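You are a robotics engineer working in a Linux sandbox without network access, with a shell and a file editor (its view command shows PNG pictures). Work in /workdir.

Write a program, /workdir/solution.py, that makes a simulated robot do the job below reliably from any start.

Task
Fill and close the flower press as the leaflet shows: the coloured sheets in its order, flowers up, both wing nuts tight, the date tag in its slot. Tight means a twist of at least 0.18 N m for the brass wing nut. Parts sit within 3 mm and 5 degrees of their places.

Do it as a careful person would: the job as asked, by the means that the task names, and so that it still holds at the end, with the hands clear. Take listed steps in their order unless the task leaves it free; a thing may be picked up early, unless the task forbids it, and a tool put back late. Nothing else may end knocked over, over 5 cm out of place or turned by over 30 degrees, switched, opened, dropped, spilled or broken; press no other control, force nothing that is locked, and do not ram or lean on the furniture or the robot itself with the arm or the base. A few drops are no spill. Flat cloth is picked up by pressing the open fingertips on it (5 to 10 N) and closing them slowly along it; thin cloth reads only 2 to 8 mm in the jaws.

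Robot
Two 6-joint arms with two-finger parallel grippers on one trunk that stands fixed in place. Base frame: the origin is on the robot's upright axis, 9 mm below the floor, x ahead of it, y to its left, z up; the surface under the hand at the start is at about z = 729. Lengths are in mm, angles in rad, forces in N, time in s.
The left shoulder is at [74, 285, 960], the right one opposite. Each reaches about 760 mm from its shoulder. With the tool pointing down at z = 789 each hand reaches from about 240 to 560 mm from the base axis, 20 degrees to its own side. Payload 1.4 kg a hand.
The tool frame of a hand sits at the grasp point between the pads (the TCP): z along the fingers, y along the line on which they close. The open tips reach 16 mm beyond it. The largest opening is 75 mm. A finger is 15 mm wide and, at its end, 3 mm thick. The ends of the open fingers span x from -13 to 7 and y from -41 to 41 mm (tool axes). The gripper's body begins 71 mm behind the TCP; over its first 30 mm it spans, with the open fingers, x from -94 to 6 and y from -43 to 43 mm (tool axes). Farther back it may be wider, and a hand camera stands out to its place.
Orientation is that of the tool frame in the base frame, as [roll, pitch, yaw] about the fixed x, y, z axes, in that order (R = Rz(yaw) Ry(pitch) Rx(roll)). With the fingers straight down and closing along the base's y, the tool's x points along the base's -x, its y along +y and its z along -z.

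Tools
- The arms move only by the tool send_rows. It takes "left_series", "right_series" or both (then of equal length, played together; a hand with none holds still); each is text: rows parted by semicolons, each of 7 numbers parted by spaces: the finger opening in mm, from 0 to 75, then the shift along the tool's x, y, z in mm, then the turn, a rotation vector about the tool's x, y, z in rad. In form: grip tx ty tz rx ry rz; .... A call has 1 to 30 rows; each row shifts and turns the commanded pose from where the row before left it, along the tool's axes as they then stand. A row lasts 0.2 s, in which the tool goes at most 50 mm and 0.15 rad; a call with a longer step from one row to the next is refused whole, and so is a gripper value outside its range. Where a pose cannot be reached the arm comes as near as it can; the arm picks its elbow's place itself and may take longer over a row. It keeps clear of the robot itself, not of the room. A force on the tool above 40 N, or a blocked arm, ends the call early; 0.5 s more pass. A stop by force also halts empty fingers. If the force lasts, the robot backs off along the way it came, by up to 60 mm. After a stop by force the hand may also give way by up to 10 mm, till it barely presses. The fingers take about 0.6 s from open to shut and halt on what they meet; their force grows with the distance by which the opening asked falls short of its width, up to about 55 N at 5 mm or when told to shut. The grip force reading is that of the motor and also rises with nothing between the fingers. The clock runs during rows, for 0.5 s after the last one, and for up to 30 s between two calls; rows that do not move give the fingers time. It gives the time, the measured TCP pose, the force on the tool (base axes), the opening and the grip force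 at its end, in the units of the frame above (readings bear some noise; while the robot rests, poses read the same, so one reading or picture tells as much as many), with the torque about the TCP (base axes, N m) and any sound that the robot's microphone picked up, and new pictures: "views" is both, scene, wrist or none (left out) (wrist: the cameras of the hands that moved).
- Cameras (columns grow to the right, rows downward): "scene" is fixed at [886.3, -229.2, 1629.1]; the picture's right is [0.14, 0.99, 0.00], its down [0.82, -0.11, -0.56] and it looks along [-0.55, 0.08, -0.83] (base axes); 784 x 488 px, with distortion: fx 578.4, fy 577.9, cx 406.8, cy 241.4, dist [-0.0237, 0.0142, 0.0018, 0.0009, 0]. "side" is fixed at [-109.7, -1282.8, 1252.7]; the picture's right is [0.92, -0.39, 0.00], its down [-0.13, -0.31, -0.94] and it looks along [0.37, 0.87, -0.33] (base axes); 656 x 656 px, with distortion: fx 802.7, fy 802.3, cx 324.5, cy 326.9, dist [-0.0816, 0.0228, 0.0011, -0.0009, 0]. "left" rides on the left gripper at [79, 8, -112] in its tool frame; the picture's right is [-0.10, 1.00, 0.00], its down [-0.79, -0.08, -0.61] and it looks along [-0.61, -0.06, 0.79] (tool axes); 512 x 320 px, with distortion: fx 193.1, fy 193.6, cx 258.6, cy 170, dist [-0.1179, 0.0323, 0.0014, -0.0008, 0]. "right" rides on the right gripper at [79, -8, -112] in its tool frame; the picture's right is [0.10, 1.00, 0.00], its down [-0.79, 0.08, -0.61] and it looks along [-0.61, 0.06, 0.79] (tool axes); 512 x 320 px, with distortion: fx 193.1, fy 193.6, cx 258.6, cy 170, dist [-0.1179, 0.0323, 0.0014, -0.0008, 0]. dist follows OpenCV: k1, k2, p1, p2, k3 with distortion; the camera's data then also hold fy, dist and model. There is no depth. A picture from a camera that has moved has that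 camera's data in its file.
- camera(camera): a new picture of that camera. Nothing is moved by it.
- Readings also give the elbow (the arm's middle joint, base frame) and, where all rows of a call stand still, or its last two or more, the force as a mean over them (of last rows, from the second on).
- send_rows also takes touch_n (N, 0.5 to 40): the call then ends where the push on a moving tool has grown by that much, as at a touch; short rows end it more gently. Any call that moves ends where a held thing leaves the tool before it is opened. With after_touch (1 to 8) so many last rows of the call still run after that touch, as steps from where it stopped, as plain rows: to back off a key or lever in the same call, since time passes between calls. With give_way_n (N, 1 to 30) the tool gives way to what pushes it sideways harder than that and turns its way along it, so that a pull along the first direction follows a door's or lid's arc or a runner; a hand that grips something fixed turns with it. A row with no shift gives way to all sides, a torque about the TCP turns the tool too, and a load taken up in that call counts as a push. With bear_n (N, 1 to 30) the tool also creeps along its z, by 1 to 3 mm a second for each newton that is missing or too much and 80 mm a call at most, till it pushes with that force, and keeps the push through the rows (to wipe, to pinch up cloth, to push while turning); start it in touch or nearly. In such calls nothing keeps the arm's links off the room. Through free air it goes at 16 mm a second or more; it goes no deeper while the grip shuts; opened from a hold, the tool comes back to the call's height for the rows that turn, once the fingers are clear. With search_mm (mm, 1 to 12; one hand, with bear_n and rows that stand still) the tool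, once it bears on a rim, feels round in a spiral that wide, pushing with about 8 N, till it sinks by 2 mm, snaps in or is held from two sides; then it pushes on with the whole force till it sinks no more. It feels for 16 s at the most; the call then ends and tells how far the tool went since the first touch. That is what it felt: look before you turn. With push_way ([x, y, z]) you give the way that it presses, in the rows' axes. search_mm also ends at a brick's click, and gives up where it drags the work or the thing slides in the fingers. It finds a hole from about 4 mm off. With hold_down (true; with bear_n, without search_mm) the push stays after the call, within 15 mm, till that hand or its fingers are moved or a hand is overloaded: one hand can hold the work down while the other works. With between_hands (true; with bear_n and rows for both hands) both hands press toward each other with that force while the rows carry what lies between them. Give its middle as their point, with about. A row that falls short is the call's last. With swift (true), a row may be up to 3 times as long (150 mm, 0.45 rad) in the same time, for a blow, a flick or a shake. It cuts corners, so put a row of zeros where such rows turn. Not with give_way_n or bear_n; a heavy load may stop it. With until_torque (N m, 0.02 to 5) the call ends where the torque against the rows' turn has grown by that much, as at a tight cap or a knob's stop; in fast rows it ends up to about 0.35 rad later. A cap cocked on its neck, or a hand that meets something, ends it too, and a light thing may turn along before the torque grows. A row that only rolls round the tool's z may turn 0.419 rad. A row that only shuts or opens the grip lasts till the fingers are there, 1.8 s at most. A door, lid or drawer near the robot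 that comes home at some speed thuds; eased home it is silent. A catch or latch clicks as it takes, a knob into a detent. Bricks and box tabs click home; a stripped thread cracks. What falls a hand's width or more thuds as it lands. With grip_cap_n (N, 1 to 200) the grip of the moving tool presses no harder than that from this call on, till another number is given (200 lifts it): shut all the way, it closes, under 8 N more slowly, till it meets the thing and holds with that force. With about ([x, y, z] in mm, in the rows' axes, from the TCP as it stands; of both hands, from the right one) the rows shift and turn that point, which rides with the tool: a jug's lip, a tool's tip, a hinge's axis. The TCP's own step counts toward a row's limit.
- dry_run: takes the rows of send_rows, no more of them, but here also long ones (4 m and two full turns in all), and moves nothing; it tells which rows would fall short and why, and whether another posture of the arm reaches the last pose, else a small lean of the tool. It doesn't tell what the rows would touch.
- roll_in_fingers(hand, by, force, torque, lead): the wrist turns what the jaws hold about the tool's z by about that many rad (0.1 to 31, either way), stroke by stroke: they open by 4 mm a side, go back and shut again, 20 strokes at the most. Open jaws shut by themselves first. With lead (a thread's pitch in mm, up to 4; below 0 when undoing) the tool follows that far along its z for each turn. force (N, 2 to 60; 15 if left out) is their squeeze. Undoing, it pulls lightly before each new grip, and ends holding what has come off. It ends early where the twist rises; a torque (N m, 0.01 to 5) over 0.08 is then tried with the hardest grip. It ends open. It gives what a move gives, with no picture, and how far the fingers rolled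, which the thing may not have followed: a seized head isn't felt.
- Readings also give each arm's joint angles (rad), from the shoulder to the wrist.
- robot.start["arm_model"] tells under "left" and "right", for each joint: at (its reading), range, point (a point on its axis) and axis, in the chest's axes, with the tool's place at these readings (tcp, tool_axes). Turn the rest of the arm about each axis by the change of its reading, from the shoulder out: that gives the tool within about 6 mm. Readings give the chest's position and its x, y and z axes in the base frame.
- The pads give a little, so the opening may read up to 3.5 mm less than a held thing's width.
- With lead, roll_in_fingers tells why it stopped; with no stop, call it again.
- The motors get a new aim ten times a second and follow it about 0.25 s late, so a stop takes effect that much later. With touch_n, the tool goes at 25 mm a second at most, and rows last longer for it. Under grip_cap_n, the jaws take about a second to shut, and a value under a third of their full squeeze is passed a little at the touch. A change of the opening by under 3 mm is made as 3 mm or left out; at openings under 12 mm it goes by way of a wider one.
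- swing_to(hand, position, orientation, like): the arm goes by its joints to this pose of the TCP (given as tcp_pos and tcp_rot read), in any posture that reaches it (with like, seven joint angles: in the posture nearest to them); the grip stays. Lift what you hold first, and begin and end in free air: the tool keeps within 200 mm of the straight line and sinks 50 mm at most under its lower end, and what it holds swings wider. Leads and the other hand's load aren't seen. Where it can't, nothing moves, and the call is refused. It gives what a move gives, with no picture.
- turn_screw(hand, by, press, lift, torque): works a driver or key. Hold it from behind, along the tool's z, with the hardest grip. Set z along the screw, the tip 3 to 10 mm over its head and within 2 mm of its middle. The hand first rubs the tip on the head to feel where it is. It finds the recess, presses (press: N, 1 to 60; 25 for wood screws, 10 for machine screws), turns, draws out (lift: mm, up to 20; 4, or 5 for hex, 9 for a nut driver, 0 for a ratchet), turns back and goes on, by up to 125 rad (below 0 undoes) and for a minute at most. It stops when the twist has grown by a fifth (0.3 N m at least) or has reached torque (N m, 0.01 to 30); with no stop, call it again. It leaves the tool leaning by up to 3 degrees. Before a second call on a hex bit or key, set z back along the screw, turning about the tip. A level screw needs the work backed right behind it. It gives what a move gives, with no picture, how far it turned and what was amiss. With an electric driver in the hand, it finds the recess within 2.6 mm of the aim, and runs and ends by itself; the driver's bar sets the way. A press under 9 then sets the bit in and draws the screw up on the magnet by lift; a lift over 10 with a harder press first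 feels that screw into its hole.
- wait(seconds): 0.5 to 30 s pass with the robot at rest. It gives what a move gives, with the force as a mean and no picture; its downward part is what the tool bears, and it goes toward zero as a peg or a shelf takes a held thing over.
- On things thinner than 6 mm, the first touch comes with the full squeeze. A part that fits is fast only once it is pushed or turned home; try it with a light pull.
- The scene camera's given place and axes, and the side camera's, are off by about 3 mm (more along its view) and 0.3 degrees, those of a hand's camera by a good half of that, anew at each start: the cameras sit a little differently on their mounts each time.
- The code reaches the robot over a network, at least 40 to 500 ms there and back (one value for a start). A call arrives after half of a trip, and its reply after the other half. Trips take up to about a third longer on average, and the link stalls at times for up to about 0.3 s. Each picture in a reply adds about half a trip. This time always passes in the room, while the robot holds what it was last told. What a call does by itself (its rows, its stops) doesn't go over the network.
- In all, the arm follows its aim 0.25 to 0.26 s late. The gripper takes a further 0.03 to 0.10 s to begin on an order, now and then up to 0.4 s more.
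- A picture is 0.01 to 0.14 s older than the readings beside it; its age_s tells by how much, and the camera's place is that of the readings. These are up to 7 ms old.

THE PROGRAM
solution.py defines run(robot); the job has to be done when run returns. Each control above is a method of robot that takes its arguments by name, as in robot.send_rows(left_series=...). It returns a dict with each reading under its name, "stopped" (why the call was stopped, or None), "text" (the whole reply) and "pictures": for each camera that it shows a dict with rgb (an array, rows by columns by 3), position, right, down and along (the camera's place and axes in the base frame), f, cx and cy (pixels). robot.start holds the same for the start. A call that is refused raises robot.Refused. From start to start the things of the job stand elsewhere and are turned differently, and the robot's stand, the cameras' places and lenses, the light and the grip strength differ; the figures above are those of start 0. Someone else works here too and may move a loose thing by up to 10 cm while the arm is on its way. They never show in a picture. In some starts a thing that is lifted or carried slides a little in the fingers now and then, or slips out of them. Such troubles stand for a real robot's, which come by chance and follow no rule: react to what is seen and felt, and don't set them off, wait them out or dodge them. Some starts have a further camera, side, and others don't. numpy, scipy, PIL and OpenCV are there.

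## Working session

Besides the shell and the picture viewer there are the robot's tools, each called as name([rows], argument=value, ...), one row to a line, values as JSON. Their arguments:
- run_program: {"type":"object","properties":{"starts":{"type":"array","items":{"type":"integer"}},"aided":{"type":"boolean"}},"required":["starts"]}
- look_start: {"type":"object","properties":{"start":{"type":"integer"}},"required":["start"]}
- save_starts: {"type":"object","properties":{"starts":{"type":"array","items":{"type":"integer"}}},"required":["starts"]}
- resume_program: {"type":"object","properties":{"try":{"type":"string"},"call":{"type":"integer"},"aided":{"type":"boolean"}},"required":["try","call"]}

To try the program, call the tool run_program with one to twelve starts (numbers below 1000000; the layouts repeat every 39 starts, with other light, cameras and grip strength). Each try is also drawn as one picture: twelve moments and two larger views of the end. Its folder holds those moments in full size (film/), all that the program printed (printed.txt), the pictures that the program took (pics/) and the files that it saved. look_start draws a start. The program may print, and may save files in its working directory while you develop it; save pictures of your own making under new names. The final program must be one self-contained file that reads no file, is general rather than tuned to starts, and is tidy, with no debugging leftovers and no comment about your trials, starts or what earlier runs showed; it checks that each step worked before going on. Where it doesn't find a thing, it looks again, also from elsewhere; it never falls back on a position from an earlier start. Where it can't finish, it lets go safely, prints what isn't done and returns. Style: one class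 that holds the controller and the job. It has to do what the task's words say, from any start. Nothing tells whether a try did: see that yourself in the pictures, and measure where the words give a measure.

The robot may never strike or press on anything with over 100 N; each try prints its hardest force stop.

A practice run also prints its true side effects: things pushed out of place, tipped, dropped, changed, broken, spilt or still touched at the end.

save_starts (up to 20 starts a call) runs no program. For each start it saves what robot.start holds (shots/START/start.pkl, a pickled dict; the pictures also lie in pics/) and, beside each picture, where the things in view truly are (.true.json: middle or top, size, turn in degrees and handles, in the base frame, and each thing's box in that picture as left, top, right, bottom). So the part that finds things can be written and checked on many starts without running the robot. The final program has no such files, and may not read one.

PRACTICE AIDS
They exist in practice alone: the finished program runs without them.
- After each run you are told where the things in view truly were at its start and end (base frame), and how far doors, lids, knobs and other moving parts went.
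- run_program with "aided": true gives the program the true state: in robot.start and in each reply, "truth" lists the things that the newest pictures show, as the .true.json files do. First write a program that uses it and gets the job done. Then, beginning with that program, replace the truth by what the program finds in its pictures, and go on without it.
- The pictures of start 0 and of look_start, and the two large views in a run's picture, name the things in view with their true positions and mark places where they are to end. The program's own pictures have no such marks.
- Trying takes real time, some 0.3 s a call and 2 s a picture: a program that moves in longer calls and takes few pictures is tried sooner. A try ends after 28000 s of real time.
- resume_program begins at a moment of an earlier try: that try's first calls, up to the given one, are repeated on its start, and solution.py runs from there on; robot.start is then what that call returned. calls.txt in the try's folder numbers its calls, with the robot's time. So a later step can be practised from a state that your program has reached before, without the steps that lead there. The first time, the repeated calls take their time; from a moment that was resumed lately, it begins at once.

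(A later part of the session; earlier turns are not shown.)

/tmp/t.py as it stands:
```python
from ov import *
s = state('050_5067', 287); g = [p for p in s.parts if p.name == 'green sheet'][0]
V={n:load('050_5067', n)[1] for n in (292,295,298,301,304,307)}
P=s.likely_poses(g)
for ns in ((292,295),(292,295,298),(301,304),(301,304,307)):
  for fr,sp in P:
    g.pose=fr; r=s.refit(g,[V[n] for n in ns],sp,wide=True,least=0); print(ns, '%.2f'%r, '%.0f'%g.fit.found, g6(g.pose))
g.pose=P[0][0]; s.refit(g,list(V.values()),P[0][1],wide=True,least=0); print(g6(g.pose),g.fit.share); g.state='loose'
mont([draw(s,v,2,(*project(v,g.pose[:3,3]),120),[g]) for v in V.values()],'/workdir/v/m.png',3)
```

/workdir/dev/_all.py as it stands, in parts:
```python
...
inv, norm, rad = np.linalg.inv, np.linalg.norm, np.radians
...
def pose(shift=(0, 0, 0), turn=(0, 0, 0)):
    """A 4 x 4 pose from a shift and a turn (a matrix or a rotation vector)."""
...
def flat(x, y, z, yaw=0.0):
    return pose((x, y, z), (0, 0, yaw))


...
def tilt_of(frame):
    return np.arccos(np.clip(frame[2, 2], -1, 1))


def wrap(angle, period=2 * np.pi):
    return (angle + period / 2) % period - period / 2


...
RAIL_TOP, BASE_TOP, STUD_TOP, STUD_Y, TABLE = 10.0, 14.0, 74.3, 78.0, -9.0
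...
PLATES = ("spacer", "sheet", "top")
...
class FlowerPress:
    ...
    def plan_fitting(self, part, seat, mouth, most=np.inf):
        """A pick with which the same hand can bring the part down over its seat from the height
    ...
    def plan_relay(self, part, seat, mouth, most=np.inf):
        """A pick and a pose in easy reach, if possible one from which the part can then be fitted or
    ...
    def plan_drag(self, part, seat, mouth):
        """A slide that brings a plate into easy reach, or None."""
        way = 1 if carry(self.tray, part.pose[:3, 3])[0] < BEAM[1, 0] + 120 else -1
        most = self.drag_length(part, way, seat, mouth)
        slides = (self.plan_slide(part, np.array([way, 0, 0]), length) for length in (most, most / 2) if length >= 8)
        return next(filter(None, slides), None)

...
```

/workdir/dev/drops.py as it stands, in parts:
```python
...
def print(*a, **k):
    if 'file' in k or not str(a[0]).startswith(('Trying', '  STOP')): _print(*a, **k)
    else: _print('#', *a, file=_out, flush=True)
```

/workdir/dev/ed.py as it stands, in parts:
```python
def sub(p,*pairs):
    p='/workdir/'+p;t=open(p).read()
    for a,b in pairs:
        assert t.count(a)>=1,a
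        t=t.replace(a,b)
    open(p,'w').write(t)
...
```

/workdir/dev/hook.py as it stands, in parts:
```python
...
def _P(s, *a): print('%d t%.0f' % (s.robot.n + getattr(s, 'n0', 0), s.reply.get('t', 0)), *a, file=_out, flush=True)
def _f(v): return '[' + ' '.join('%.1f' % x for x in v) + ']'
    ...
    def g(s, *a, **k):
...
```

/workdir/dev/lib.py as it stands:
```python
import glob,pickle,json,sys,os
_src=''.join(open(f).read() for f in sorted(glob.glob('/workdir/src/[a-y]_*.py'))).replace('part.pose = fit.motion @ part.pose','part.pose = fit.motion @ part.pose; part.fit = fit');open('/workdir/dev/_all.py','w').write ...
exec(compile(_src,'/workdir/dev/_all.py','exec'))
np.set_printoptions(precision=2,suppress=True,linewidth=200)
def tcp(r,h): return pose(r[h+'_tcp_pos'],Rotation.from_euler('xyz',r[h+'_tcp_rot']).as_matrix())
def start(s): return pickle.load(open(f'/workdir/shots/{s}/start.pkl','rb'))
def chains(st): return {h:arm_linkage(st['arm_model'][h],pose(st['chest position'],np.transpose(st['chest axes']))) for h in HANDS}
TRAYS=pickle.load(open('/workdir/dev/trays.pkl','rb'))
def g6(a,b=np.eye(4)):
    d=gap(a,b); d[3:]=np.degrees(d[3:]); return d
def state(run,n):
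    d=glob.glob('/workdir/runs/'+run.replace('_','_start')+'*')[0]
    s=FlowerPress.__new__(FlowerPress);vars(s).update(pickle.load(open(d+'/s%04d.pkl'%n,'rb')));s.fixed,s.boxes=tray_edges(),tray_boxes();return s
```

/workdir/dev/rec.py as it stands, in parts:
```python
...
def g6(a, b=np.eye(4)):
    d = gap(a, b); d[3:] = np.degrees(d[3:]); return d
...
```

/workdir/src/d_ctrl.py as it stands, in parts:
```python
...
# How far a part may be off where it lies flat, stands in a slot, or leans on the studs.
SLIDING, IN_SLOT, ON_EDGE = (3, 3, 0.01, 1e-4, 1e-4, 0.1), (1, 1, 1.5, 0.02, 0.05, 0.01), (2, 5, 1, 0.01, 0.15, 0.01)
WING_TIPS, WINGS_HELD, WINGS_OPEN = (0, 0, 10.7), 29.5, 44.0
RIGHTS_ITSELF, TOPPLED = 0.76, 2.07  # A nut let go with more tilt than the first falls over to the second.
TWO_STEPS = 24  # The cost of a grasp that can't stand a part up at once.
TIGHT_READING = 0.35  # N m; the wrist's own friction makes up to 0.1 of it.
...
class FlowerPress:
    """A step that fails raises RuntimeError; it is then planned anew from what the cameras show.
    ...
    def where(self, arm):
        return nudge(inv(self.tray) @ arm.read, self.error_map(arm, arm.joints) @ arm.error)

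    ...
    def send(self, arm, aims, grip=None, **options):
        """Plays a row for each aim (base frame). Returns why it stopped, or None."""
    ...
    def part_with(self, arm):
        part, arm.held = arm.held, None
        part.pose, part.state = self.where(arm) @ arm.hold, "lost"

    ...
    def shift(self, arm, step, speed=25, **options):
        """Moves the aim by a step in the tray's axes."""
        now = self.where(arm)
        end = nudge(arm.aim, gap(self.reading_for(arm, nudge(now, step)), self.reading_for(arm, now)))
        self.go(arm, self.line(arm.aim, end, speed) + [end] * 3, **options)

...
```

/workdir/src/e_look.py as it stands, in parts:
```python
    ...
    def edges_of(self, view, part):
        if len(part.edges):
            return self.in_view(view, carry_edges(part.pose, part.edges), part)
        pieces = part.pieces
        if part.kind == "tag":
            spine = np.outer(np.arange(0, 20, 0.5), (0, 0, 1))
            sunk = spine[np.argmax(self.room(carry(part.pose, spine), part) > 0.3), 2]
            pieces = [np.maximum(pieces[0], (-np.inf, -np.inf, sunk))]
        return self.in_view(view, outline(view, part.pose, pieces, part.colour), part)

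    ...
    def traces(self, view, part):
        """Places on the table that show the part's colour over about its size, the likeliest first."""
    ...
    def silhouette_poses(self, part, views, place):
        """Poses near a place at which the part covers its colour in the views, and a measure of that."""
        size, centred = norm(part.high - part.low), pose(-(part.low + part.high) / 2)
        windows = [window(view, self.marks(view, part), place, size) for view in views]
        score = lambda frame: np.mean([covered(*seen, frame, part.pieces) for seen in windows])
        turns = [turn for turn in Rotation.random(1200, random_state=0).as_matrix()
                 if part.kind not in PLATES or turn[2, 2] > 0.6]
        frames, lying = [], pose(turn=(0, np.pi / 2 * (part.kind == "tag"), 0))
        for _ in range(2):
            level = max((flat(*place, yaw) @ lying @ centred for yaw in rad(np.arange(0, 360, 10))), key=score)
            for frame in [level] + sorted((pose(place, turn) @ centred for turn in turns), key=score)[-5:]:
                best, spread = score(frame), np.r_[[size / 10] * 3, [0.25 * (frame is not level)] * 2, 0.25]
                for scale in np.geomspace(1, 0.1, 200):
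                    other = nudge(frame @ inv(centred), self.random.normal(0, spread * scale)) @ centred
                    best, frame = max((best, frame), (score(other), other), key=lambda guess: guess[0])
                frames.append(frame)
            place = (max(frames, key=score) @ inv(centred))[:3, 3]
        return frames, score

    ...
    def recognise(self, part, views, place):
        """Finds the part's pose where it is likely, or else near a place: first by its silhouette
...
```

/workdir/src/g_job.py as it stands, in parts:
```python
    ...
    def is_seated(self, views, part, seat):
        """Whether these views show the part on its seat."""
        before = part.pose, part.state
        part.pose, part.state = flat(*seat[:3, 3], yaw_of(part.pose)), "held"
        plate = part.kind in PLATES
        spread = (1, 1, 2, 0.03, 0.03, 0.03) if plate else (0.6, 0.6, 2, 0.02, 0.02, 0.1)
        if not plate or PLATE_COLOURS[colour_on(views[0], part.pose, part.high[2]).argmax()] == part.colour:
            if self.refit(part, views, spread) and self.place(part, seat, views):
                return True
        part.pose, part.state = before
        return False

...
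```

View /workdir/v/m.png

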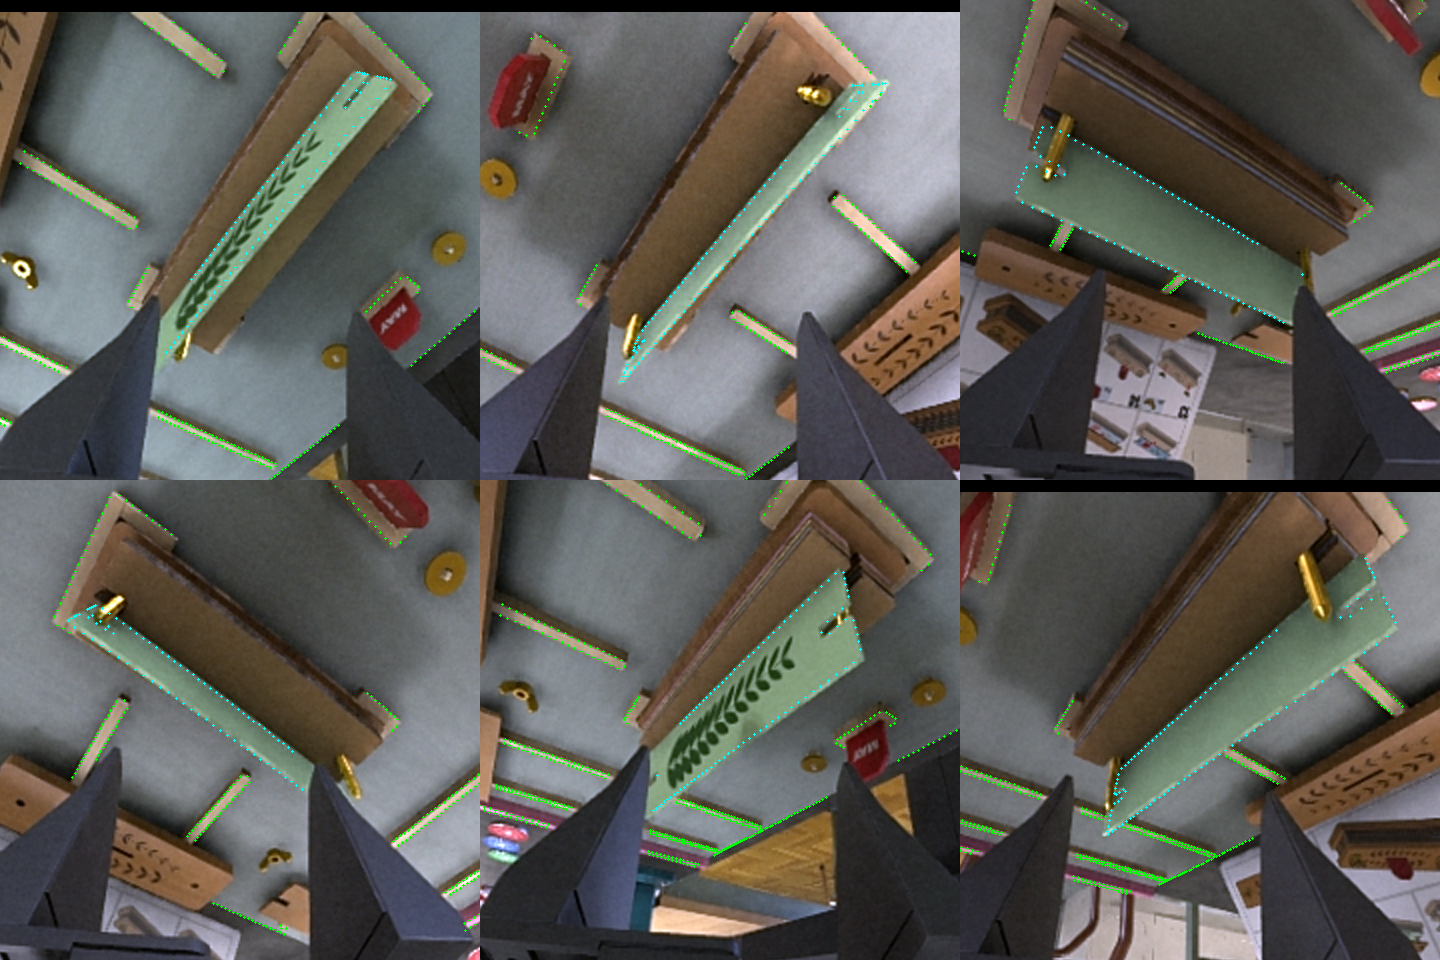

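```bash
cd /workdir/dev && cat > /tmp/e.py <<'E'
from ed import *
sub('src/e_look.py', ("""        if len(part.edges):
            return self.in_view""", """        if len(part.edges) and tilt_of(part.pose) < 0.8:
            return self.in_view"""))
sub('src/d_ctrl.py', ("(2, 5, 1, 0.01, 0.15, 0.01)", "(3, 5, 1, 0.02, 0.15, 0.03)"))
E
PYTHONPATH=.:$PYTHONPATH python3 /tmp/e.py; sed -i '$d' /tmp/t.py; cat >> /tmp/t.py <<'E'
FlowerPress.likely_poses=lambda s,p:[]
for ns in ((292,295),(292,295,298),(301,304),(301,304,307)):
    views=[V[n] for n in ns]; g.state='lost'
    tr=[t for v in views for t in s.traces(v,g)]
    print(ns, s.recognise(g, views, min(tr,key=lambda t:norm(t-(0,0,40)))), g6(g.pose))
E
PYTHONPATH=.:$PYTHONPATH python3 /tmp/t.py
```

```text
(292, 295) 0.86 403 [  6.84 -11.77  63.23   2.01  84.72  -2.26]
(292, 295) 0.47 204 [-10.38   3.69  60.45  -8.31 -55.35   3.36]
(292, 295, 298) 0.95 648 [ 7.58  3.79 62.07  2.1  84.7  -2.37]
(292, 295, 298) 0.30 219 [-10.02   8.96  60.85  -3.67 -54.21   1.47]
(301, 304) 0.95 360 [ 7.7   4.04 61.68  1.88 84.69 -2.27]
(301, 304) 0.43 177 [ -0.88  11.71  63.04  -1.74 -70.79  -2.31]
(301, 304, 307) 0.93 584 [ 7.66  3.91 61.64  1.96 84.73 -2.21]
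(301, 304, 307) 0.43 304 [-11.3   -6.82  64.65  -2.62 -50.92   0.01]
[ 7.64  3.88 61.75  1.97 84.71 -2.27] 0.9350946414752278
(292, 295) False [ 7.64  3.88 61.75  1.97 84.71 -2.27]
(292, 295, 298) False [ 7.64  3.88 61.75  1.97 84.71 -2.27]
(301, 304) True [ 8.74 26.46 61.6   1.86 84.72 -2.26]
(301, 304, 307) False [ 8.74 26.46 61.6   1.86 84.72 -2.26]
```

```bash
cd /workdir/dev && ls t_*.py && sed -i 's/if part.kind not in PLATES or turn\[2, 2\] > 0.6\]/if part.kind not in PLATES or turn[2, 2] > 0.6 or abs(turn[2, 1]) < 0.2]/' ../src/e_look.py && PYTHONPATH=.:$PYTHONPATH python3 /tmp/t.py | tail -4; grep -h "recognise.*\(sheet\|spacer\|top\)" ../runs/*/dbg.txt | awk '$NF>3' | wc -l; grep "recognise.*\(sheet\|spacer\|top\)" ../runs/0[3-5]*/dbg.txt | grep True | awk '$NF>8' | sed 's/.*runs.//; s/.dbg.txt//' | awk '{k=$1; sub(/:.*/,"",k); k=k $5 int($NF/6); if(!(k in s)){s[k]=1; print}}' | cut -c1-130
```

```text
t_body.py
t_brass.py
t_chain.py
t_drag.py
t_drop.py
t_find.py
t_flower.py
t_free.py
t_ins.py
t_land.py
t_land2.py
t_land3.py
t_lead.py
t_leaf.py
t_mk.py
t_nut.py
t_nut2.py
t_nuts.py
t_oor.py
t_plan.py
t_press.py
t_rec.py
t_slide.py
t_stroke.py
t_sweep.py
t_tag.py
t_tight.py
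t_tray.py
t_watch.py
t_wings.py
t_wings2.py
(292, 295) False [ 7.64  3.88 61.75  1.97 84.71 -2.27]
(292, 295, 298) True [ 7.86  9.35 62.09  2.11 84.7  -2.4 ]
(301, 304) True [ 7.7   4.06 61.86  1.98 84.68 -2.18]
(301, 304, 307) True [ 7.66  3.89 61.64  1.96 84.74 -2.21]
138
032_start1014:134 t305 recognise True spacer [-34.0 101.4 12.7 -7.9 -27.3 -31.8] tilt 28
032_start1014:175 t388 recognise True yellow sheet [-41.3 -75.6 18.4 0.2 -15.8 -0.4] tilt 16
032_start1014:404 t883 recognise True top [43.0 -5.4 28.2 0.1 36.8 0.1] tilt 37
032_start1021:318 t883 recognise True spacer [-157.1 247.8 12.3 -0.2 20.4 -1.4] tilt 20
032_start1025:48 t147 recognise True spacer [-34.9 31.4 11.8 -0.4 -24.7 0.1] tilt 25
032_start1025:152 t374 recognise True yellow sheet [-37.8 -72.4 19.1 -0.2 -19.8 1.0] tilt 20
032_start1032:260 t772 recognise True spacer [-38.5 46.8 12.6 -0.5 -26.5 -2.3] tilt 26
032_start1032:449 t1226 recognise True spacer [-49.5 -3.1 19.6 3.6 -33.2 2.7] tilt 33
032_start1032:493 t1316 recognise True green sheet [-0.3 -28.1 61.1 -16.2 0.4 1.2] tilt 16
041_start5054:105 t215 recognise True yellow sheet [-6.4 -24.1 54.9 -20.1 -0.1 -0.2] tilt 20
049_start5062:113 t241 recognise True pink sheet [9.6 4.0 48.1 19.6 -2.3 -7.0] tilt 20
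050_start5067:307 t568 recognise True green sheet [5.8 3.7 62.4 1.8 86.4 -2.5] tilt 86
050_start5067:389 t761 recognise True green sheet [11.8 -6.1 55.3 0.0 79.6 -5.1] tilt 80
```

```bash
cd /workdir/dev && cat t_drop.py | head -40; cat > t_edge.py <<'E'
from lib import *
import time
def T(T):
    y, l, p = Rotation.from_matrix(T[:3, :3]).as_euler('ZXY', degrees=True); return np.r_[T[:3, 3], y, wrap(180 - p, 360), -l].round().astype(int)
for run in sys.argv[1:]:
    S=sorted(glob.glob('/workdir/runs/'+run.replace('_','_start')+'/s0*.pkl'))
    for f in S[1:8:5]:
        s=state(run,int(f[-8:-4])); g=[p for p in s.parts if p.name==s.todo[0] and p.state!='placed'][0]; seat=flat(0,0,s.stack_top); g.state='loose'; g.mishaps=1
        for side,ang in product((1,-1),(85,65)):
            a=rad(ang); h=min(STUD_TOP-3-s.stack_top,52*np.sin(a)); x0=3+h/np.tan(a)
            g.pose=pose((side*(x0-26*np.cos(a)),0,s.stack_top+26*np.sin(a)),(0,side*a,0))
            t=time.time(); a1=s.plan_fitting(g,seat,STUD_TOP); a2=s.plan_drag(g,seat,STUD_TOP); p=s.plan_relay(g,seat,STUD_TOP)
            print(run,g.name,side*ang,bool(a1),bool(a2),'%.0fs'%(time.time()-t),*( (p.arm.name, T(g.pose@p.grasp), T(p.over@inv(p.hold))) if p else ('NONE',)))
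E
python3 t_edge.py 050_5067 050_5061 050_5065 049_5049
```

```text
from lib import *
for d in sorted(sum((glob.glob('../runs/%s*/log.pkl'%a) for a in sys.argv[1:]),[])):
    log=pickle.load(open(d,'rb'))
    if len(log[0])<3: continue
    n0=int(d.split('start')[1].split('/')[0]);T=inv(TRAYS[n0%39]);k=0;g=None
    for i,(n,kw,r) in enumerate(log):
        if n!='send_rows' or isinstance(r,str): continue
        h='left' if 'left_series' in kw else 'right'
        if kw.get('grip_cap_n',200)<200: k+=1;g=(r['t'],carry(T,r[h+'_tcp_pos']),kw['grip_cap_n'],i)
        if 'left the tool' in (r['stopped'] or '') and g: print(d[8:-8].replace('start',''),i,'grip#%d cap %d'%(k,g[2]),'calls',i-g[3],'dt %.1f'%(r['t']-g[0]),g[1].round(),'->',carry(T,r[h+'_tcp_pos']).round())
050_5067 pink sheet 85 False False 0s right [ 4 -1 73 90  0  5] [  41 -246   58   90    0   33]
050_5067 pink sheet 65 False True 0s right [ 7 -1 69 90  0  0] [  41 -246   58   90    0   33]
050_5067 pink sheet -85 False False 0s right [-4 -1 73 90  0 -5] [  41 -244   58  -90    0  -33]
050_5067 pink sheet -65 False False 0s right [-7 -1 69 90  0  0] [  41 -244   58  -90    0  -33]
050_5067 blue sheet 85 False False 0s right [  3   2  86 -90  12  -5] [-139 -243   59  -90   12  -33]
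050_5067 blue sheet 65 False False 0s right [ 4 -1 81 90  0  0] [-139 -246   58   90    0   33]
050_5067 blue sheet -85 False False 0s right [ -3   2  86 -90  12   5] [-107 -243   59  -90   12   33]
050_5067 blue sheet -65 False False 0s right [-4 -1 81 90  0  0] [-107 -246   58   90    0  -33]
050_5061 pink sheet 85 False False 0s left [  4   1  73 -90   0  -5] [-107  244   58   90    0  -33]
050_5061 pink sheet 65 False True 0s right [ 7 -1 69 90  0  0] [  41 -246   58   90    0   33]
050_5061 pink sheet -85 False False 0s right [-4 -2 74 90 12 -5] [  41 -243   59  -90   12  -33]
050_5061 pink sheet -65 False False 0s right [-7 -1 69 90  0  0] [  41 -244   58  -90    0  -33]
050_5061 blue sheet 85 False False 0s right [ 3 -2 86 90 12  5] [  41 -247   59   90   12   33]
050_5061 blue sheet 65 False False 0s right [ 4 -1 81 90  0  0] [  41 -246   58   90    0   33]
050_5061 blue sheet -85 False False 0s right [-3 -1 84 90  0 -5] [  41 -244   58  -90    0  -33]
050_5061 blue sheet -65 False False 0s right [-4 -1 81 90  0  0] [  41 -244   58  -90    0  -33]
050_5065 pink sheet 85 False False 0s left [  4   1  73 -90   0  -5] [-107  244   58   90    0  -33]
050_5065 pink sheet 65 False True 0s right [  7  -1  70 -90 -12   0] [  41 -246   59  -90  -12  -33]
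050_5065 pink sheet -85 False False 0s right [-4 -1 73 90  0 -5] [  41 -244   58  -90    0  -33]
050_5065 pink sheet -65 False False 0s right [-7 -1 69 90  0  0] [  41 -244   58  -90    0  -33]
050_5065 blue sheet 85 False False 0s left [  3   1  84 -90   0  -5] [-19 246  58 -90   0 -33]
050_5065 blue sheet 65 False False 0s left [  4   1  81 -90   0   0] [-19 246  58 -90   0 -33]
050_5065 blue sheet -85 False False 0s left [ -3   2  86 -90  12   5] [-19 243  59  90  12  33]
050_5065 blue sheet -65 False False 0s right [-4 -1 81 90  0  0] [-107 -246   58   90    0  -33]
049_5049 pink sheet 85 False False 0s right [  4   1  73 -90   0  -5] [  41 -244   58  -90    0  -33]
049_5049 pink sheet 65 False True 0s right [ 7 -1 69 90  0  0] [  41 -246   58   90    0   33]
049_5049 pink sheet -85 False False 0s right [-4 -2 74 90 12 -5] [  41 -243   59  -90   12  -33]
049_5049 pink sheet -65 False False 0s right [-7 -1 69 90  0  0] [  41 -244   58  -90    0  -33]
049_5049 blue sheet 85 False False 0s right [ 3 -1 84 90  0  5] [-139 -246   58   90    0   33]
049_5049 blue sheet 65 False False 0s right [ 4 -1 81 90  0  0] [-139 -246   58   90    0   33]
049_5049 blue sheet -85 False False 0s right [-3 -1 84 90  0 -5] [-107 -246   58   90    0  -33]
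049_5049 blue sheet -65 False False 0s right [ -4   1  81 -90   0   0] [-107 -244   58  -90    0   33]
```

```bash
cd /workdir/dev && cat > /tmp/e.py <<'E'
from ed import *
sub('src/e_look.py', ("tilt_of(part.pose) < 0.8:", "tilt_of(part.pose) < STEEP:"))
sub('src/d_ctrl.py', ("TWO_STEPS = 24 ", "STEEP = 0.8  # A plate with more tilt than this stands on its edge.\nTWO_STEPS = 24 "))
sub('src/g_job.py', ("""        plate = part.kind in PLATES
        plan = self""", """        plate = part.kind in PLATES and tilt_of(part.pose) < STEEP
        plan = self"""))
E
PYTHONPATH=.:$PYTHONPATH python3 /tmp/e.py
cat > drops2.py <<'E'

_START = int(os.getcwd().split('start')[-1].split('/')[0]) if 'start' in os.getcwd() else 0
if 1000 <= _START < 5000:
    _rng, _sink, _step = np.random.default_rng(_START), FlowerPress.sink, FlowerPress.do_step
    def _dropping(s, arm, over, depth):
        p = arm.held
        if not getattr(p, 'dropped', 0):
            p.dropped = 1
            s.shift(arm, (_rng.choice((-1, 1)) * _rng.uniform(3, 12), _rng.uniform(-3, 3), _rng.uniform(2, 8)))
            _P(s, 'DROP', p.name, _f(g6(s.where(arm) @ arm.hold)))
            s.part_with(arm); s.send(arm, [arm.aim] * 4, min(arm.opening + 8, 75))
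            raise RuntimeError('drop')
        return _sink(s, arm, over, depth)
    _go = FlowerPress.go
    def _budget(s, *a, **k):
        if s.robot.n > getattr(s, 'limit', 1e9): s.limit = 1e9; raise LookupError('budget')
        return _go(s, *a, **k)
    def _each(s, name, y):
        if name == 'washer': raise LookupError('plates done')
        s.limit = s.robot.n + 150
        _step(s, name, y)
    FlowerPress.sink, FlowerPress.do_step, FlowerPress.go = _dropping, _each, _budget
_print = print
def print(*a, **k):
    if 'file' in k or not str(a[0]).startswith(('Trying', '  STOP')): _print(*a, **k)
    else: _print('#', *a, file=_out, flush=True)
E
cd /workdir; dev/build.sh dev/hook.py dev/drops2.py
```

```text
2012 solution.py
```

run_program(starts=[2001,2002,2003,2004,2005,2006])

```text
start 2001: the program ran to its end; ended at 474 s after 247 calls; force stops 0; side effects: none; picture: runs/051_start2001/film.png
truly, at the start (base frame, mm): corrugated spacer middle [224.0, 231.0, 731.0], turned -87.0 degrees; daisy blotter sheet middle [429.0, -249.0, 730.0], turned -87.0 degrees; corrugated spacer middle [314.0, 235.0, 731.0], turned -87.0 degrees; violet blotter sheet middle [249.0, -259.0, 730.0], turned -87.0 degrees; corrugated spacer middle [403.0, 240.0, 731.0], turned -87.0 degrees; poppy blotter sheet middle [519.0, -245.0, 730.0], turned -87.0 degrees; corrugated spacer middle [493.0, 245.0, 731.0], turned -87.0 degrees; fern blotter sheet middle [339.0, -254.0, 730.0], turned -87.0 degrees; corrugated spacer middle [444.0, -3.0, 731.0], turned -87.0 degrees; flower press top middle [526.0, 1.0, 735.0], turned -87.0 degrees; brass washer middle [244.0, 41.0, 729.0], turned -87.0 degrees; brass washer middle [249.0, -68.0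, 729.0], turned -87.0 degrees; date tag middle [246.0, -14.0, 744.0], turned -87.0 degrees; brass wing nut middle [193.0, -87.0, 726.0], turned -82.0 degrees; brass wing nut middle [191.0, 97.0, 726.0], turned 7.0 degrees; flower press base middle [359.0, -8.0, 756.0], turned -87.0 degrees
truly, at the end (base frame, mm): corrugated spacer middle [359.0, -7.0, 735.0], turned -87.0 degrees; daisy blotter sheet middle [316.0, -14.0, 730.0], turned -87.0 degrees; corrugated spacer middle [314.0, 235.0, 731.0], turned -87.0 degrees; violet blotter sheet middle [249.0, -259.0, 730.0], turned -87.0 degrees; corrugated spacer middle [403.0, 240.0, 731.0], turned -87.0 degrees; poppy blotter sheet middle [519.0, -245.0, 730.0], turned -87.0 degrees; corrugated spacer middle [493.0, 245.0, 731.0], turned -87.0 degrees; fern blotter sheet middle [339.0, -254.0, 730.0], turned -87.0 degrees; corrugated spacer middle [444.0, -3.0, 731.0], turned -87.0 degrees; flower press top middle [526.0, 1.0, 735.0], turned -87.0 degrees; brass washer middle [244.0, 41.0, 729.0], turned -87.0 degrees; brass washer middle [249.0, -68.0, 729.0], turned -87.0 degrees; date tag middle [246.0, -14.0, 744.0], turned -87.0 degrees; brass wing nut middle [193.0, -87.0, 726.0], turned -82.0 degrees; brass wing nut middle [191.0, 97.0, 726.0], turned 7.0 degrees; badge press lever middle [253.0, 533.0, 1057.0], turned to -0.0 degrees (shut 0.0, open 70.0)
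truly, parts that move: badge press lever turns from 0 (shut) to 70 (open) degrees: -0 at the start, -0 to -0 on the way, -0 at the end
Stopped: the pink sheet lies with its flower down. Not done: pink sheet, spacer, yellow sheet, spacer, blue sheet, spacer, green sheet, spacer, top, washer, washer, nut, nut, tag.
calls 247 real 489 s, of it robot 452 s

start 2002: the program ran to its end; ended at 401 s after 197 calls; force stops 0; side effects: none; picture: runs/051_start2002/film.png
truly, at the start (base frame, mm): corrugated spacer middle [376.0, 216.0, 744.0], turned -86.0 degrees; daisy blotter sheet middle [588.0, -261.0, 743.0], turned -86.0 degrees; corrugated spacer middle [466.0, 222.0, 744.0], turned -86.0 degrees; violet blotter sheet middle [409.0, -273.0, 743.0], turned -86.0 degrees; corrugated spacer middle [556.0, 228.0, 744.0], turned -86.0 degrees; poppy blotter sheet middle [678.0, -255.0, 743.0], turned -86.0 degrees; corrugated spacer middle [646.0, 234.0, 744.0], turned -86.0 degrees; fern blotter sheet middle [499.0, -267.0, 743.0], turned -86.0 degrees; corrugated spacer middle [600.0, -15.0, 744.0], turned -86.0 degrees; flower press top middle [682.0, -10.0, 748.0], turned -86.0 degrees; brass washer middle [399.0, 27.0, 743.0], turned -86.0 degrees; brass washer middle [406.0, -83.0, 743.0], turned -86.0 degrees; date tag middle [402.0, -28.0, 757.0], turned -86.0 degrees; brass wing nut middle [346.0, -85.0, 740.0], turned 158.0 degrees; brass wing nut middle [336.0, 12.0, 740.0], turned 154.0 degrees; badge press lever middle [401.0, 518.0, 1071.0], turned to -0.0 degrees (shut 0.0, open 70.0)
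truly, at the end (base frame, mm): corrugated spacer middle [516.0, -20.0, 748.0], turned -86.0 degrees; daisy blotter sheet middle [588.0, -261.0, 743.0], turned -86.0 degrees; corrugated spacer middle [466.0, 222.0, 744.0], turned -86.0 degrees; violet blotter sheet middle [409.0, -273.0, 743.0], turned -86.0 degrees; corrugated spacer middle [556.0, 228.0, 744.0], turned -86.0 degrees; poppy blotter sheet middle [678.0, -255.0, 743.0], turned -86.0 degrees; corrugated spacer middle [646.0, 234.0, 744.0], turned -86.0 degrees; fern blotter sheet middle [499.0, -267.0, 743.0], turned -86.0 degrees; corrugated spacer middle [599.0, -17.0, 744.0], turned -86.0 degrees; flower press top middle [682.0, -10.0, 748.0], turned -86.0 degrees; brass washer middle [399.0, 27.0, 743.0], turned -86.0 degrees; brass washer middle [406.0, -83.0, 743.0], turned -86.0 degrees; date tag middle [402.0, -28.0, 757.0], turned -86.0 degrees; brass wing nut middle [346.0, -85.0, 740.0], turned 158.0 degrees; brass wing nut middle [336.0, 12.0, 740.0], turned 154.0 degrees; badge press lever middle [401.0, 518.0, 1071.0], turned to -0.0 degrees (shut 0.0, open 70.0)
truly, parts that move: badge press lever turns from 0 (shut) to 70 (open) degrees: -0 at the start, -0 to -0 on the way, -0 at the end
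Stopped: budget. Not done: spacer, pink sheet, spacer, yellow sheet, spacer, blue sheet, spacer, green sheet, spacer, top, washer, washer, nut, nut, tag.
calls 197 real 372 s, of it robot 345 s

start 2003: the program ran to its end; ended at 493 s after 222 calls; force stops 0; side effects: none; picture: runs/051_start2003/film.png
truly, at the start (base frame, mm): corrugated spacer middle [239.0, 294.0, 735.0], turned -88.0 degrees; daisy blotter sheet middle [437.0, -189.0, 734.0], turned -88.0 degrees; corrugated spacer middle [329.0, 297.0, 735.0], turned -88.0 degrees; violet blotter sheet middle [257.0, -196.0, 734.0], turned -88.0 degrees; corrugated spacer middle [419.0, 300.0, 735.0], turned -88.0 degrees; poppy blotter sheet middle [527.0, -186.0, 734.0], turned -88.0 degrees; corrugated spacer middle [509.0, 304.0, 735.0], turned -88.0 degrees; fern blotter sheet middle [347.0, -193.0, 734.0], turned -88.0 degrees; corrugated spacer middle [456.0, 56.0, 735.0], turned -88.0 degrees; flower press top middle [538.0, 59.0, 739.0], turned -88.0 degrees; brass washer middle [256.0, 104.0, 733.0], turned -88.0 degrees; brass washer middle [260.0, -6.0, 733.0], turned -88.0 degrees; date tag middle [258.0, 49.0, 748.0], turned -88.0 degrees; brass wing nut middle [311.0, 172.0, 730.0], turned -98.0 degrees; brass wing nut middle [284.0, 51.0, 730.0], turned 114.0 degrees; flower press base middle [371.0, 53.0, 760.0], turned -88.0 degrees
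truly, at the end (base frame, mm): corrugated spacer middle [371.0, 54.0, 739.0], turned -88.0 degrees; daisy blotter sheet middle [327.0, 46.0, 734.0], turned -88.0 degrees; corrugated spacer middle [329.0, 297.0, 735.0], turned -88.0 degrees; violet blotter sheet middle [257.0, -196.0, 734.0], turned -88.0 degrees; corrugated spacer middle [419.0, 300.0, 735.0], turned -88.0 degrees; poppy blotter sheet middle [527.0, -186.0, 734.0], turned -88.0 degrees; corrugated spacer middle [509.0, 304.0, 735.0], turned -88.0 degrees; fern blotter sheet middle [347.0, -193.0, 734.0], turned -88.0 degrees; corrugated spacer middle [455.0, 57.0, 735.0], turned -88.0 degrees; flower press top middle [538.0, 59.0, 739.0], turned -88.0 degrees; brass washer middle [256.0, 104.0, 733.0], turned -88.0 degrees; brass washer middle [260.0, -6.0, 733.0], turned -88.0 degrees; date tag middle [258.0, 49.0, 748.0], turned -88.0 degrees; brass wing nut middle [253.0, 173.0, 730.0], turned -100.0 degrees; brass wing nut middle [284.0, 51.0, 730.0], turned 114.0 degrees; badge press lever middle [273.0, 595.0, 1061.0], turned to -0.0 degrees (shut 0.0, open 70.0)
truly, parts that move: badge press lever turns from 0 (shut) to 70 (open) degrees: -0 at the start, -0 to -0 on the way, -0 at the end
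Stopped: the pink sheet lies with its flower down. Not done: pink sheet, spacer, yellow sheet, spacer, blue sheet, spacer, green sheet, spacer, top, washer, washer, nut, nut, tag.
calls 222 real 501 s, of it robot 462 s

start 2004: the program ran to its end; ended at 418 s after 215 calls; force stops 0; side effects: none; picture: runs/051_start2004/film.png
truly, at the start (base frame, mm): corrugated spacer middle [262.0, 166.0, 745.0], turned -86.0 degrees; daisy blotter sheet middle [478.0, -309.0, 744.0], turned -86.0 degrees; corrugated spacer middle [352.0, 173.0, 745.0], turned -86.0 degrees; violet blotter sheet middle [298.0, -323.0, 744.0], turned -86.0 degrees; corrugated spacer middle [441.0, 179.0, 745.0], turned -86.0 degrees; poppy blotter sheet middle [567.0, -303.0, 744.0], turned -86.0 degrees; corrugated spacer middle [531.0, 186.0, 745.0], turned -86.0 degrees; fern blotter sheet middle [388.0, -316.0, 744.0], turned -86.0 degrees; corrugated spacer middle [487.0, -63.0, 745.0], turned -86.0 degrees; flower press top middle [569.0, -57.0, 749.0], turned -86.0 degrees; brass washer middle [286.0, -23.0, 744.0], turned -86.0 degrees; brass washer middle [294.0, -132.0, 744.0], turned -86.0 degrees; date tag middle [290.0, -78.0, 758.0], turned -86.0 degrees; brass wing nut middle [341.0, -150.0, 741.0], turned -130.0 degrees; brass wing nut middle [465.0, -184.0, 741.0], turned -90.0 degrees; flower press base middle [403.0, -69.0, 770.0], turned -86.0 degrees
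truly, at the end (base frame, mm): corrugated spacer middle [402.0, -70.0, 749.0], turned 94.0 degrees; daisy blotter sheet middle [441.0, -67.0, 751.0], turned -86.0 degrees; corrugated spacer middle [352.0, 173.0, 745.0], turned -86.0 degrees; violet blotter sheet middle [298.0, -323.0, 744.0], turned -86.0 degrees; corrugated spacer middle [441.0, 179.0, 745.0], turned -86.0 degrees; poppy blotter sheet middle [567.0, -303.0, 744.0], turned -86.0 degrees; corrugated spacer middle [531.0, 186.0, 745.0], turned -86.0 degrees; fern blotter sheet middle [388.0, -316.0, 744.0], turned -86.0 degrees; corrugated spacer middle [487.0, -63.0, 745.0], turned -86.0 degrees; flower press top middle [569.0, -57.0, 749.0], turned -86.0 degrees; brass washer middle [286.0, -23.0, 744.0], turned -86.0 degrees; brass washer middle [294.0, -132.0, 744.0], turned -86.0 degrees; date tag middle [290.0, -78.0, 758.0], turned -86.0 degrees; brass wing nut middle [341.0, -150.0, 741.0], turned -130.0 degrees; brass wing nut middle [465.0, -184.0, 741.0], turned -90.0 degrees; badge press lever middle [285.0, 469.0, 1072.0], turned to -0.0 degrees (shut 0.0, open 70.0)
truly, parts that move: badge press lever turns from 0 (shut) to 70 (open) degrees: -0 at the start, -0 to -0 on the way, -0 at the end; badge press ram slides from 0 (shut) to 52 (open) mm: -0 at the start, -0 to -0 on the way, -0 at the end
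Stopped: the pink sheet lies with its flower down. Not done: pink sheet, spacer, yellow sheet, spacer, blue sheet, spacer, green sheet, spacer, top, washer, washer, nut, nut, tag.
calls 215 real 437 s, of it robot 400 s

start 2005: the program ran to its end; ended at 662 s after 270 calls; force stops 0; side effects: none; picture: runs/051_start2005/film.png
truly, at the start (base frame, mm): corrugated spacer middle [327.0, 288.0, 749.0], turned -83.0 degrees; daisy blotter sheet middle [565.0, -177.0, 748.0], turned -83.0 degrees; corrugated spacer middle [416.0, 299.0, 749.0], turned -83.0 degrees; violet blotter sheet middle [386.0, -199.0, 748.0], turned -83.0 degrees; corrugated spacer middle [506.0, 310.0, 749.0], turned -83.0 degrees; poppy blotter sheet middle [654.0, -166.0, 748.0], turned -83.0 degrees; corrugated spacer middle [595.0, 320.0, 749.0], turned -83.0 degrees; fern blotter sheet middle [476.0, -188.0, 748.0], turned -83.0 degrees; corrugated spacer middle [563.0, 70.0, 749.0], turned -83.0 degrees; flower press top middle [645.0, 80.0, 753.0], turned -83.0 degrees; brass washer middle [360.0, 100.0, 747.0], turned -83.0 degrees; brass washer middle [373.0, -9.0, 747.0], turned -83.0 degrees; date tag middle [367.0, 46.0, 762.0], turned -83.0 degrees; brass wing nut middle [434.0, -1.0, 744.0], turned -90.0 degrees; brass wing nut middle [306.0, 148.0, 744.0], turned 0.0 degrees; flower press base middle [479.0, 59.0, 774.0], turned -83.0 degrees
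truly, at the end (base frame, mm): corrugated spacer middle [479.0, 59.0, 753.0], turned -83.0 degrees; daisy blotter sheet middle [519.0, 62.0, 754.0], turned -82.0 degrees; corrugated spacer middle [416.0, 299.0, 749.0], turned -83.0 degrees; violet blotter sheet middle [386.0, -199.0, 748.0], turned -83.0 degrees; corrugated spacer middle [506.0, 310.0, 749.0], turned -83.0 degrees; poppy blotter sheet middle [654.0, -166.0, 748.0], turned -83.0 degrees; corrugated spacer middle [595.0, 320.0, 749.0], turned -83.0 degrees; fern blotter sheet middle [476.0, -188.0, 748.0], turned -83.0 degrees; corrugated spacer middle [563.0, 70.0, 749.0], turned -83.0 degrees; flower press top middle [645.0, 80.0, 753.0], turned -83.0 degrees; brass washer middle [360.0, 100.0, 747.0], turned -83.0 degrees; brass washer middle [373.0, -9.0, 747.0], turned -83.0 degrees; date tag middle [367.0, 46.0, 762.0], turned -83.0 degrees; brass wing nut middle [434.0, -1.0, 744.0], turned -90.0 degrees; brass wing nut middle [306.0, 148.0, 744.0], turned 0.0 degrees; badge press lever middle [335.0, 591.0, 1075.0], turned to -0.0 degrees (shut 0.0, open 70.0)
truly, parts that move: badge press lever turns from 0 (shut) to 70 (open) degrees: -0 at the start, -0 to -0 on the way, -0 at the end; badge press ram slides from 0 (shut) to 52 (open) mm: -0 at the start, -0 to -0 on the way, -0 at the end
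Stopped: the pink sheet lies with its flower down. Not done: pink sheet, spacer, yellow sheet, spacer, blue sheet, spacer, green sheet, spacer, top, washer, washer, nut, nut, tag.
calls 270 real 765 s, of it robot 564 s

start 2006: the program ran to its end; ended at 459 s after 229 calls; force stops 0; side effects: none; picture: runs/051_start2006/film.png
truly, at the start (base frame, mm): corrugated spacer middle [229.0, 265.0, 742.0], turned -85.0 degrees; daisy blotter sheet middle [454.0, -206.0, 741.0], turned -85.0 degrees; corrugated spacer middle [318.0, 274.0, 742.0], turned -85.0 degrees; violet blotter sheet middle [275.0, -223.0, 741.0], turned -85.0 degrees; corrugated spacer middle [408.0, 282.0, 742.0], turned -85.0 degrees; poppy blotter sheet middle [544.0, -197.0, 741.0], turned -85.0 degrees; corrugated spacer middle [497.0, 291.0, 742.0], turned -85.0 degrees; fern blotter sheet middle [364.0, -214.0, 741.0], turned -85.0 degrees; corrugated spacer middle [459.0, 41.0, 742.0], turned -85.0 degrees; flower press top middle [540.0, 49.0, 746.0], turned -85.0 degrees; brass washer middle [256.0, 77.0, 740.0], turned -85.0 degrees; brass washer middle [267.0, -33.0, 740.0], turned -85.0 degrees; date tag middle [262.0, 22.0, 755.0], turned -85.0 degrees; brass wing nut middle [199.0, 74.0, 737.0], turned 46.0 degrees; brass wing nut middle [232.0, 122.0, 737.0], turned 107.0 degrees; flower press base middle [374.0, 33.0, 767.0], turned -85.0 degrees
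truly, at the end (base frame, mm): corrugated spacer middle [375.0, 34.0, 746.0], turned -84.0 degrees; daisy blotter sheet middle [410.0, 43.0, 748.0], turned -85.0 degrees; corrugated spacer middle [318.0, 274.0, 742.0], turned -85.0 degrees; violet blotter sheet middle [275.0, -223.0, 741.0], turned -85.0 degrees; corrugated spacer middle [408.0, 282.0, 742.0], turned -85.0 degrees; poppy blotter sheet middle [544.0, -197.0, 741.0], turned -85.0 degrees; corrugated spacer middle [497.0, 291.0, 742.0], turned -85.0 degrees; fern blotter sheet middle [364.0, -214.0, 741.0], turned -85.0 degrees; corrugated spacer middle [459.0, 41.0, 742.0], turned -85.0 degrees; flower press top middle [540.0, 49.0, 746.0], turned -85.0 degrees; brass washer middle [256.0, 77.0, 740.0], turned -85.0 degrees; brass washer middle [267.0, -33.0, 740.0], turned -85.0 degrees; date tag middle [262.0, 22.0, 755.0], turned -85.0 degrees; brass wing nut middle [199.0, 74.0, 737.0], turned 46.0 degrees; brass wing nut middle [232.0, 122.0, 737.0], turned 107.0 degrees; badge press lever middle [245.0, 568.0, 1068.0], turned to -0.0 degrees (shut 0.0, open 70.0)
truly, parts that move: badge press lever turns from 0 (shut) to 70 (open) degrees: -0 at the start, -0 to -0 on the way, -0 at the end
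Stopped: the pink sheet lies with its flower down. Not done: pink sheet, spacer, yellow sheet, spacer, blue sheet, spacer, green sheet, spacer, top, washer, washer, nut, nut, tag.
calls 229 real 474 s, of it robot 430 s
```

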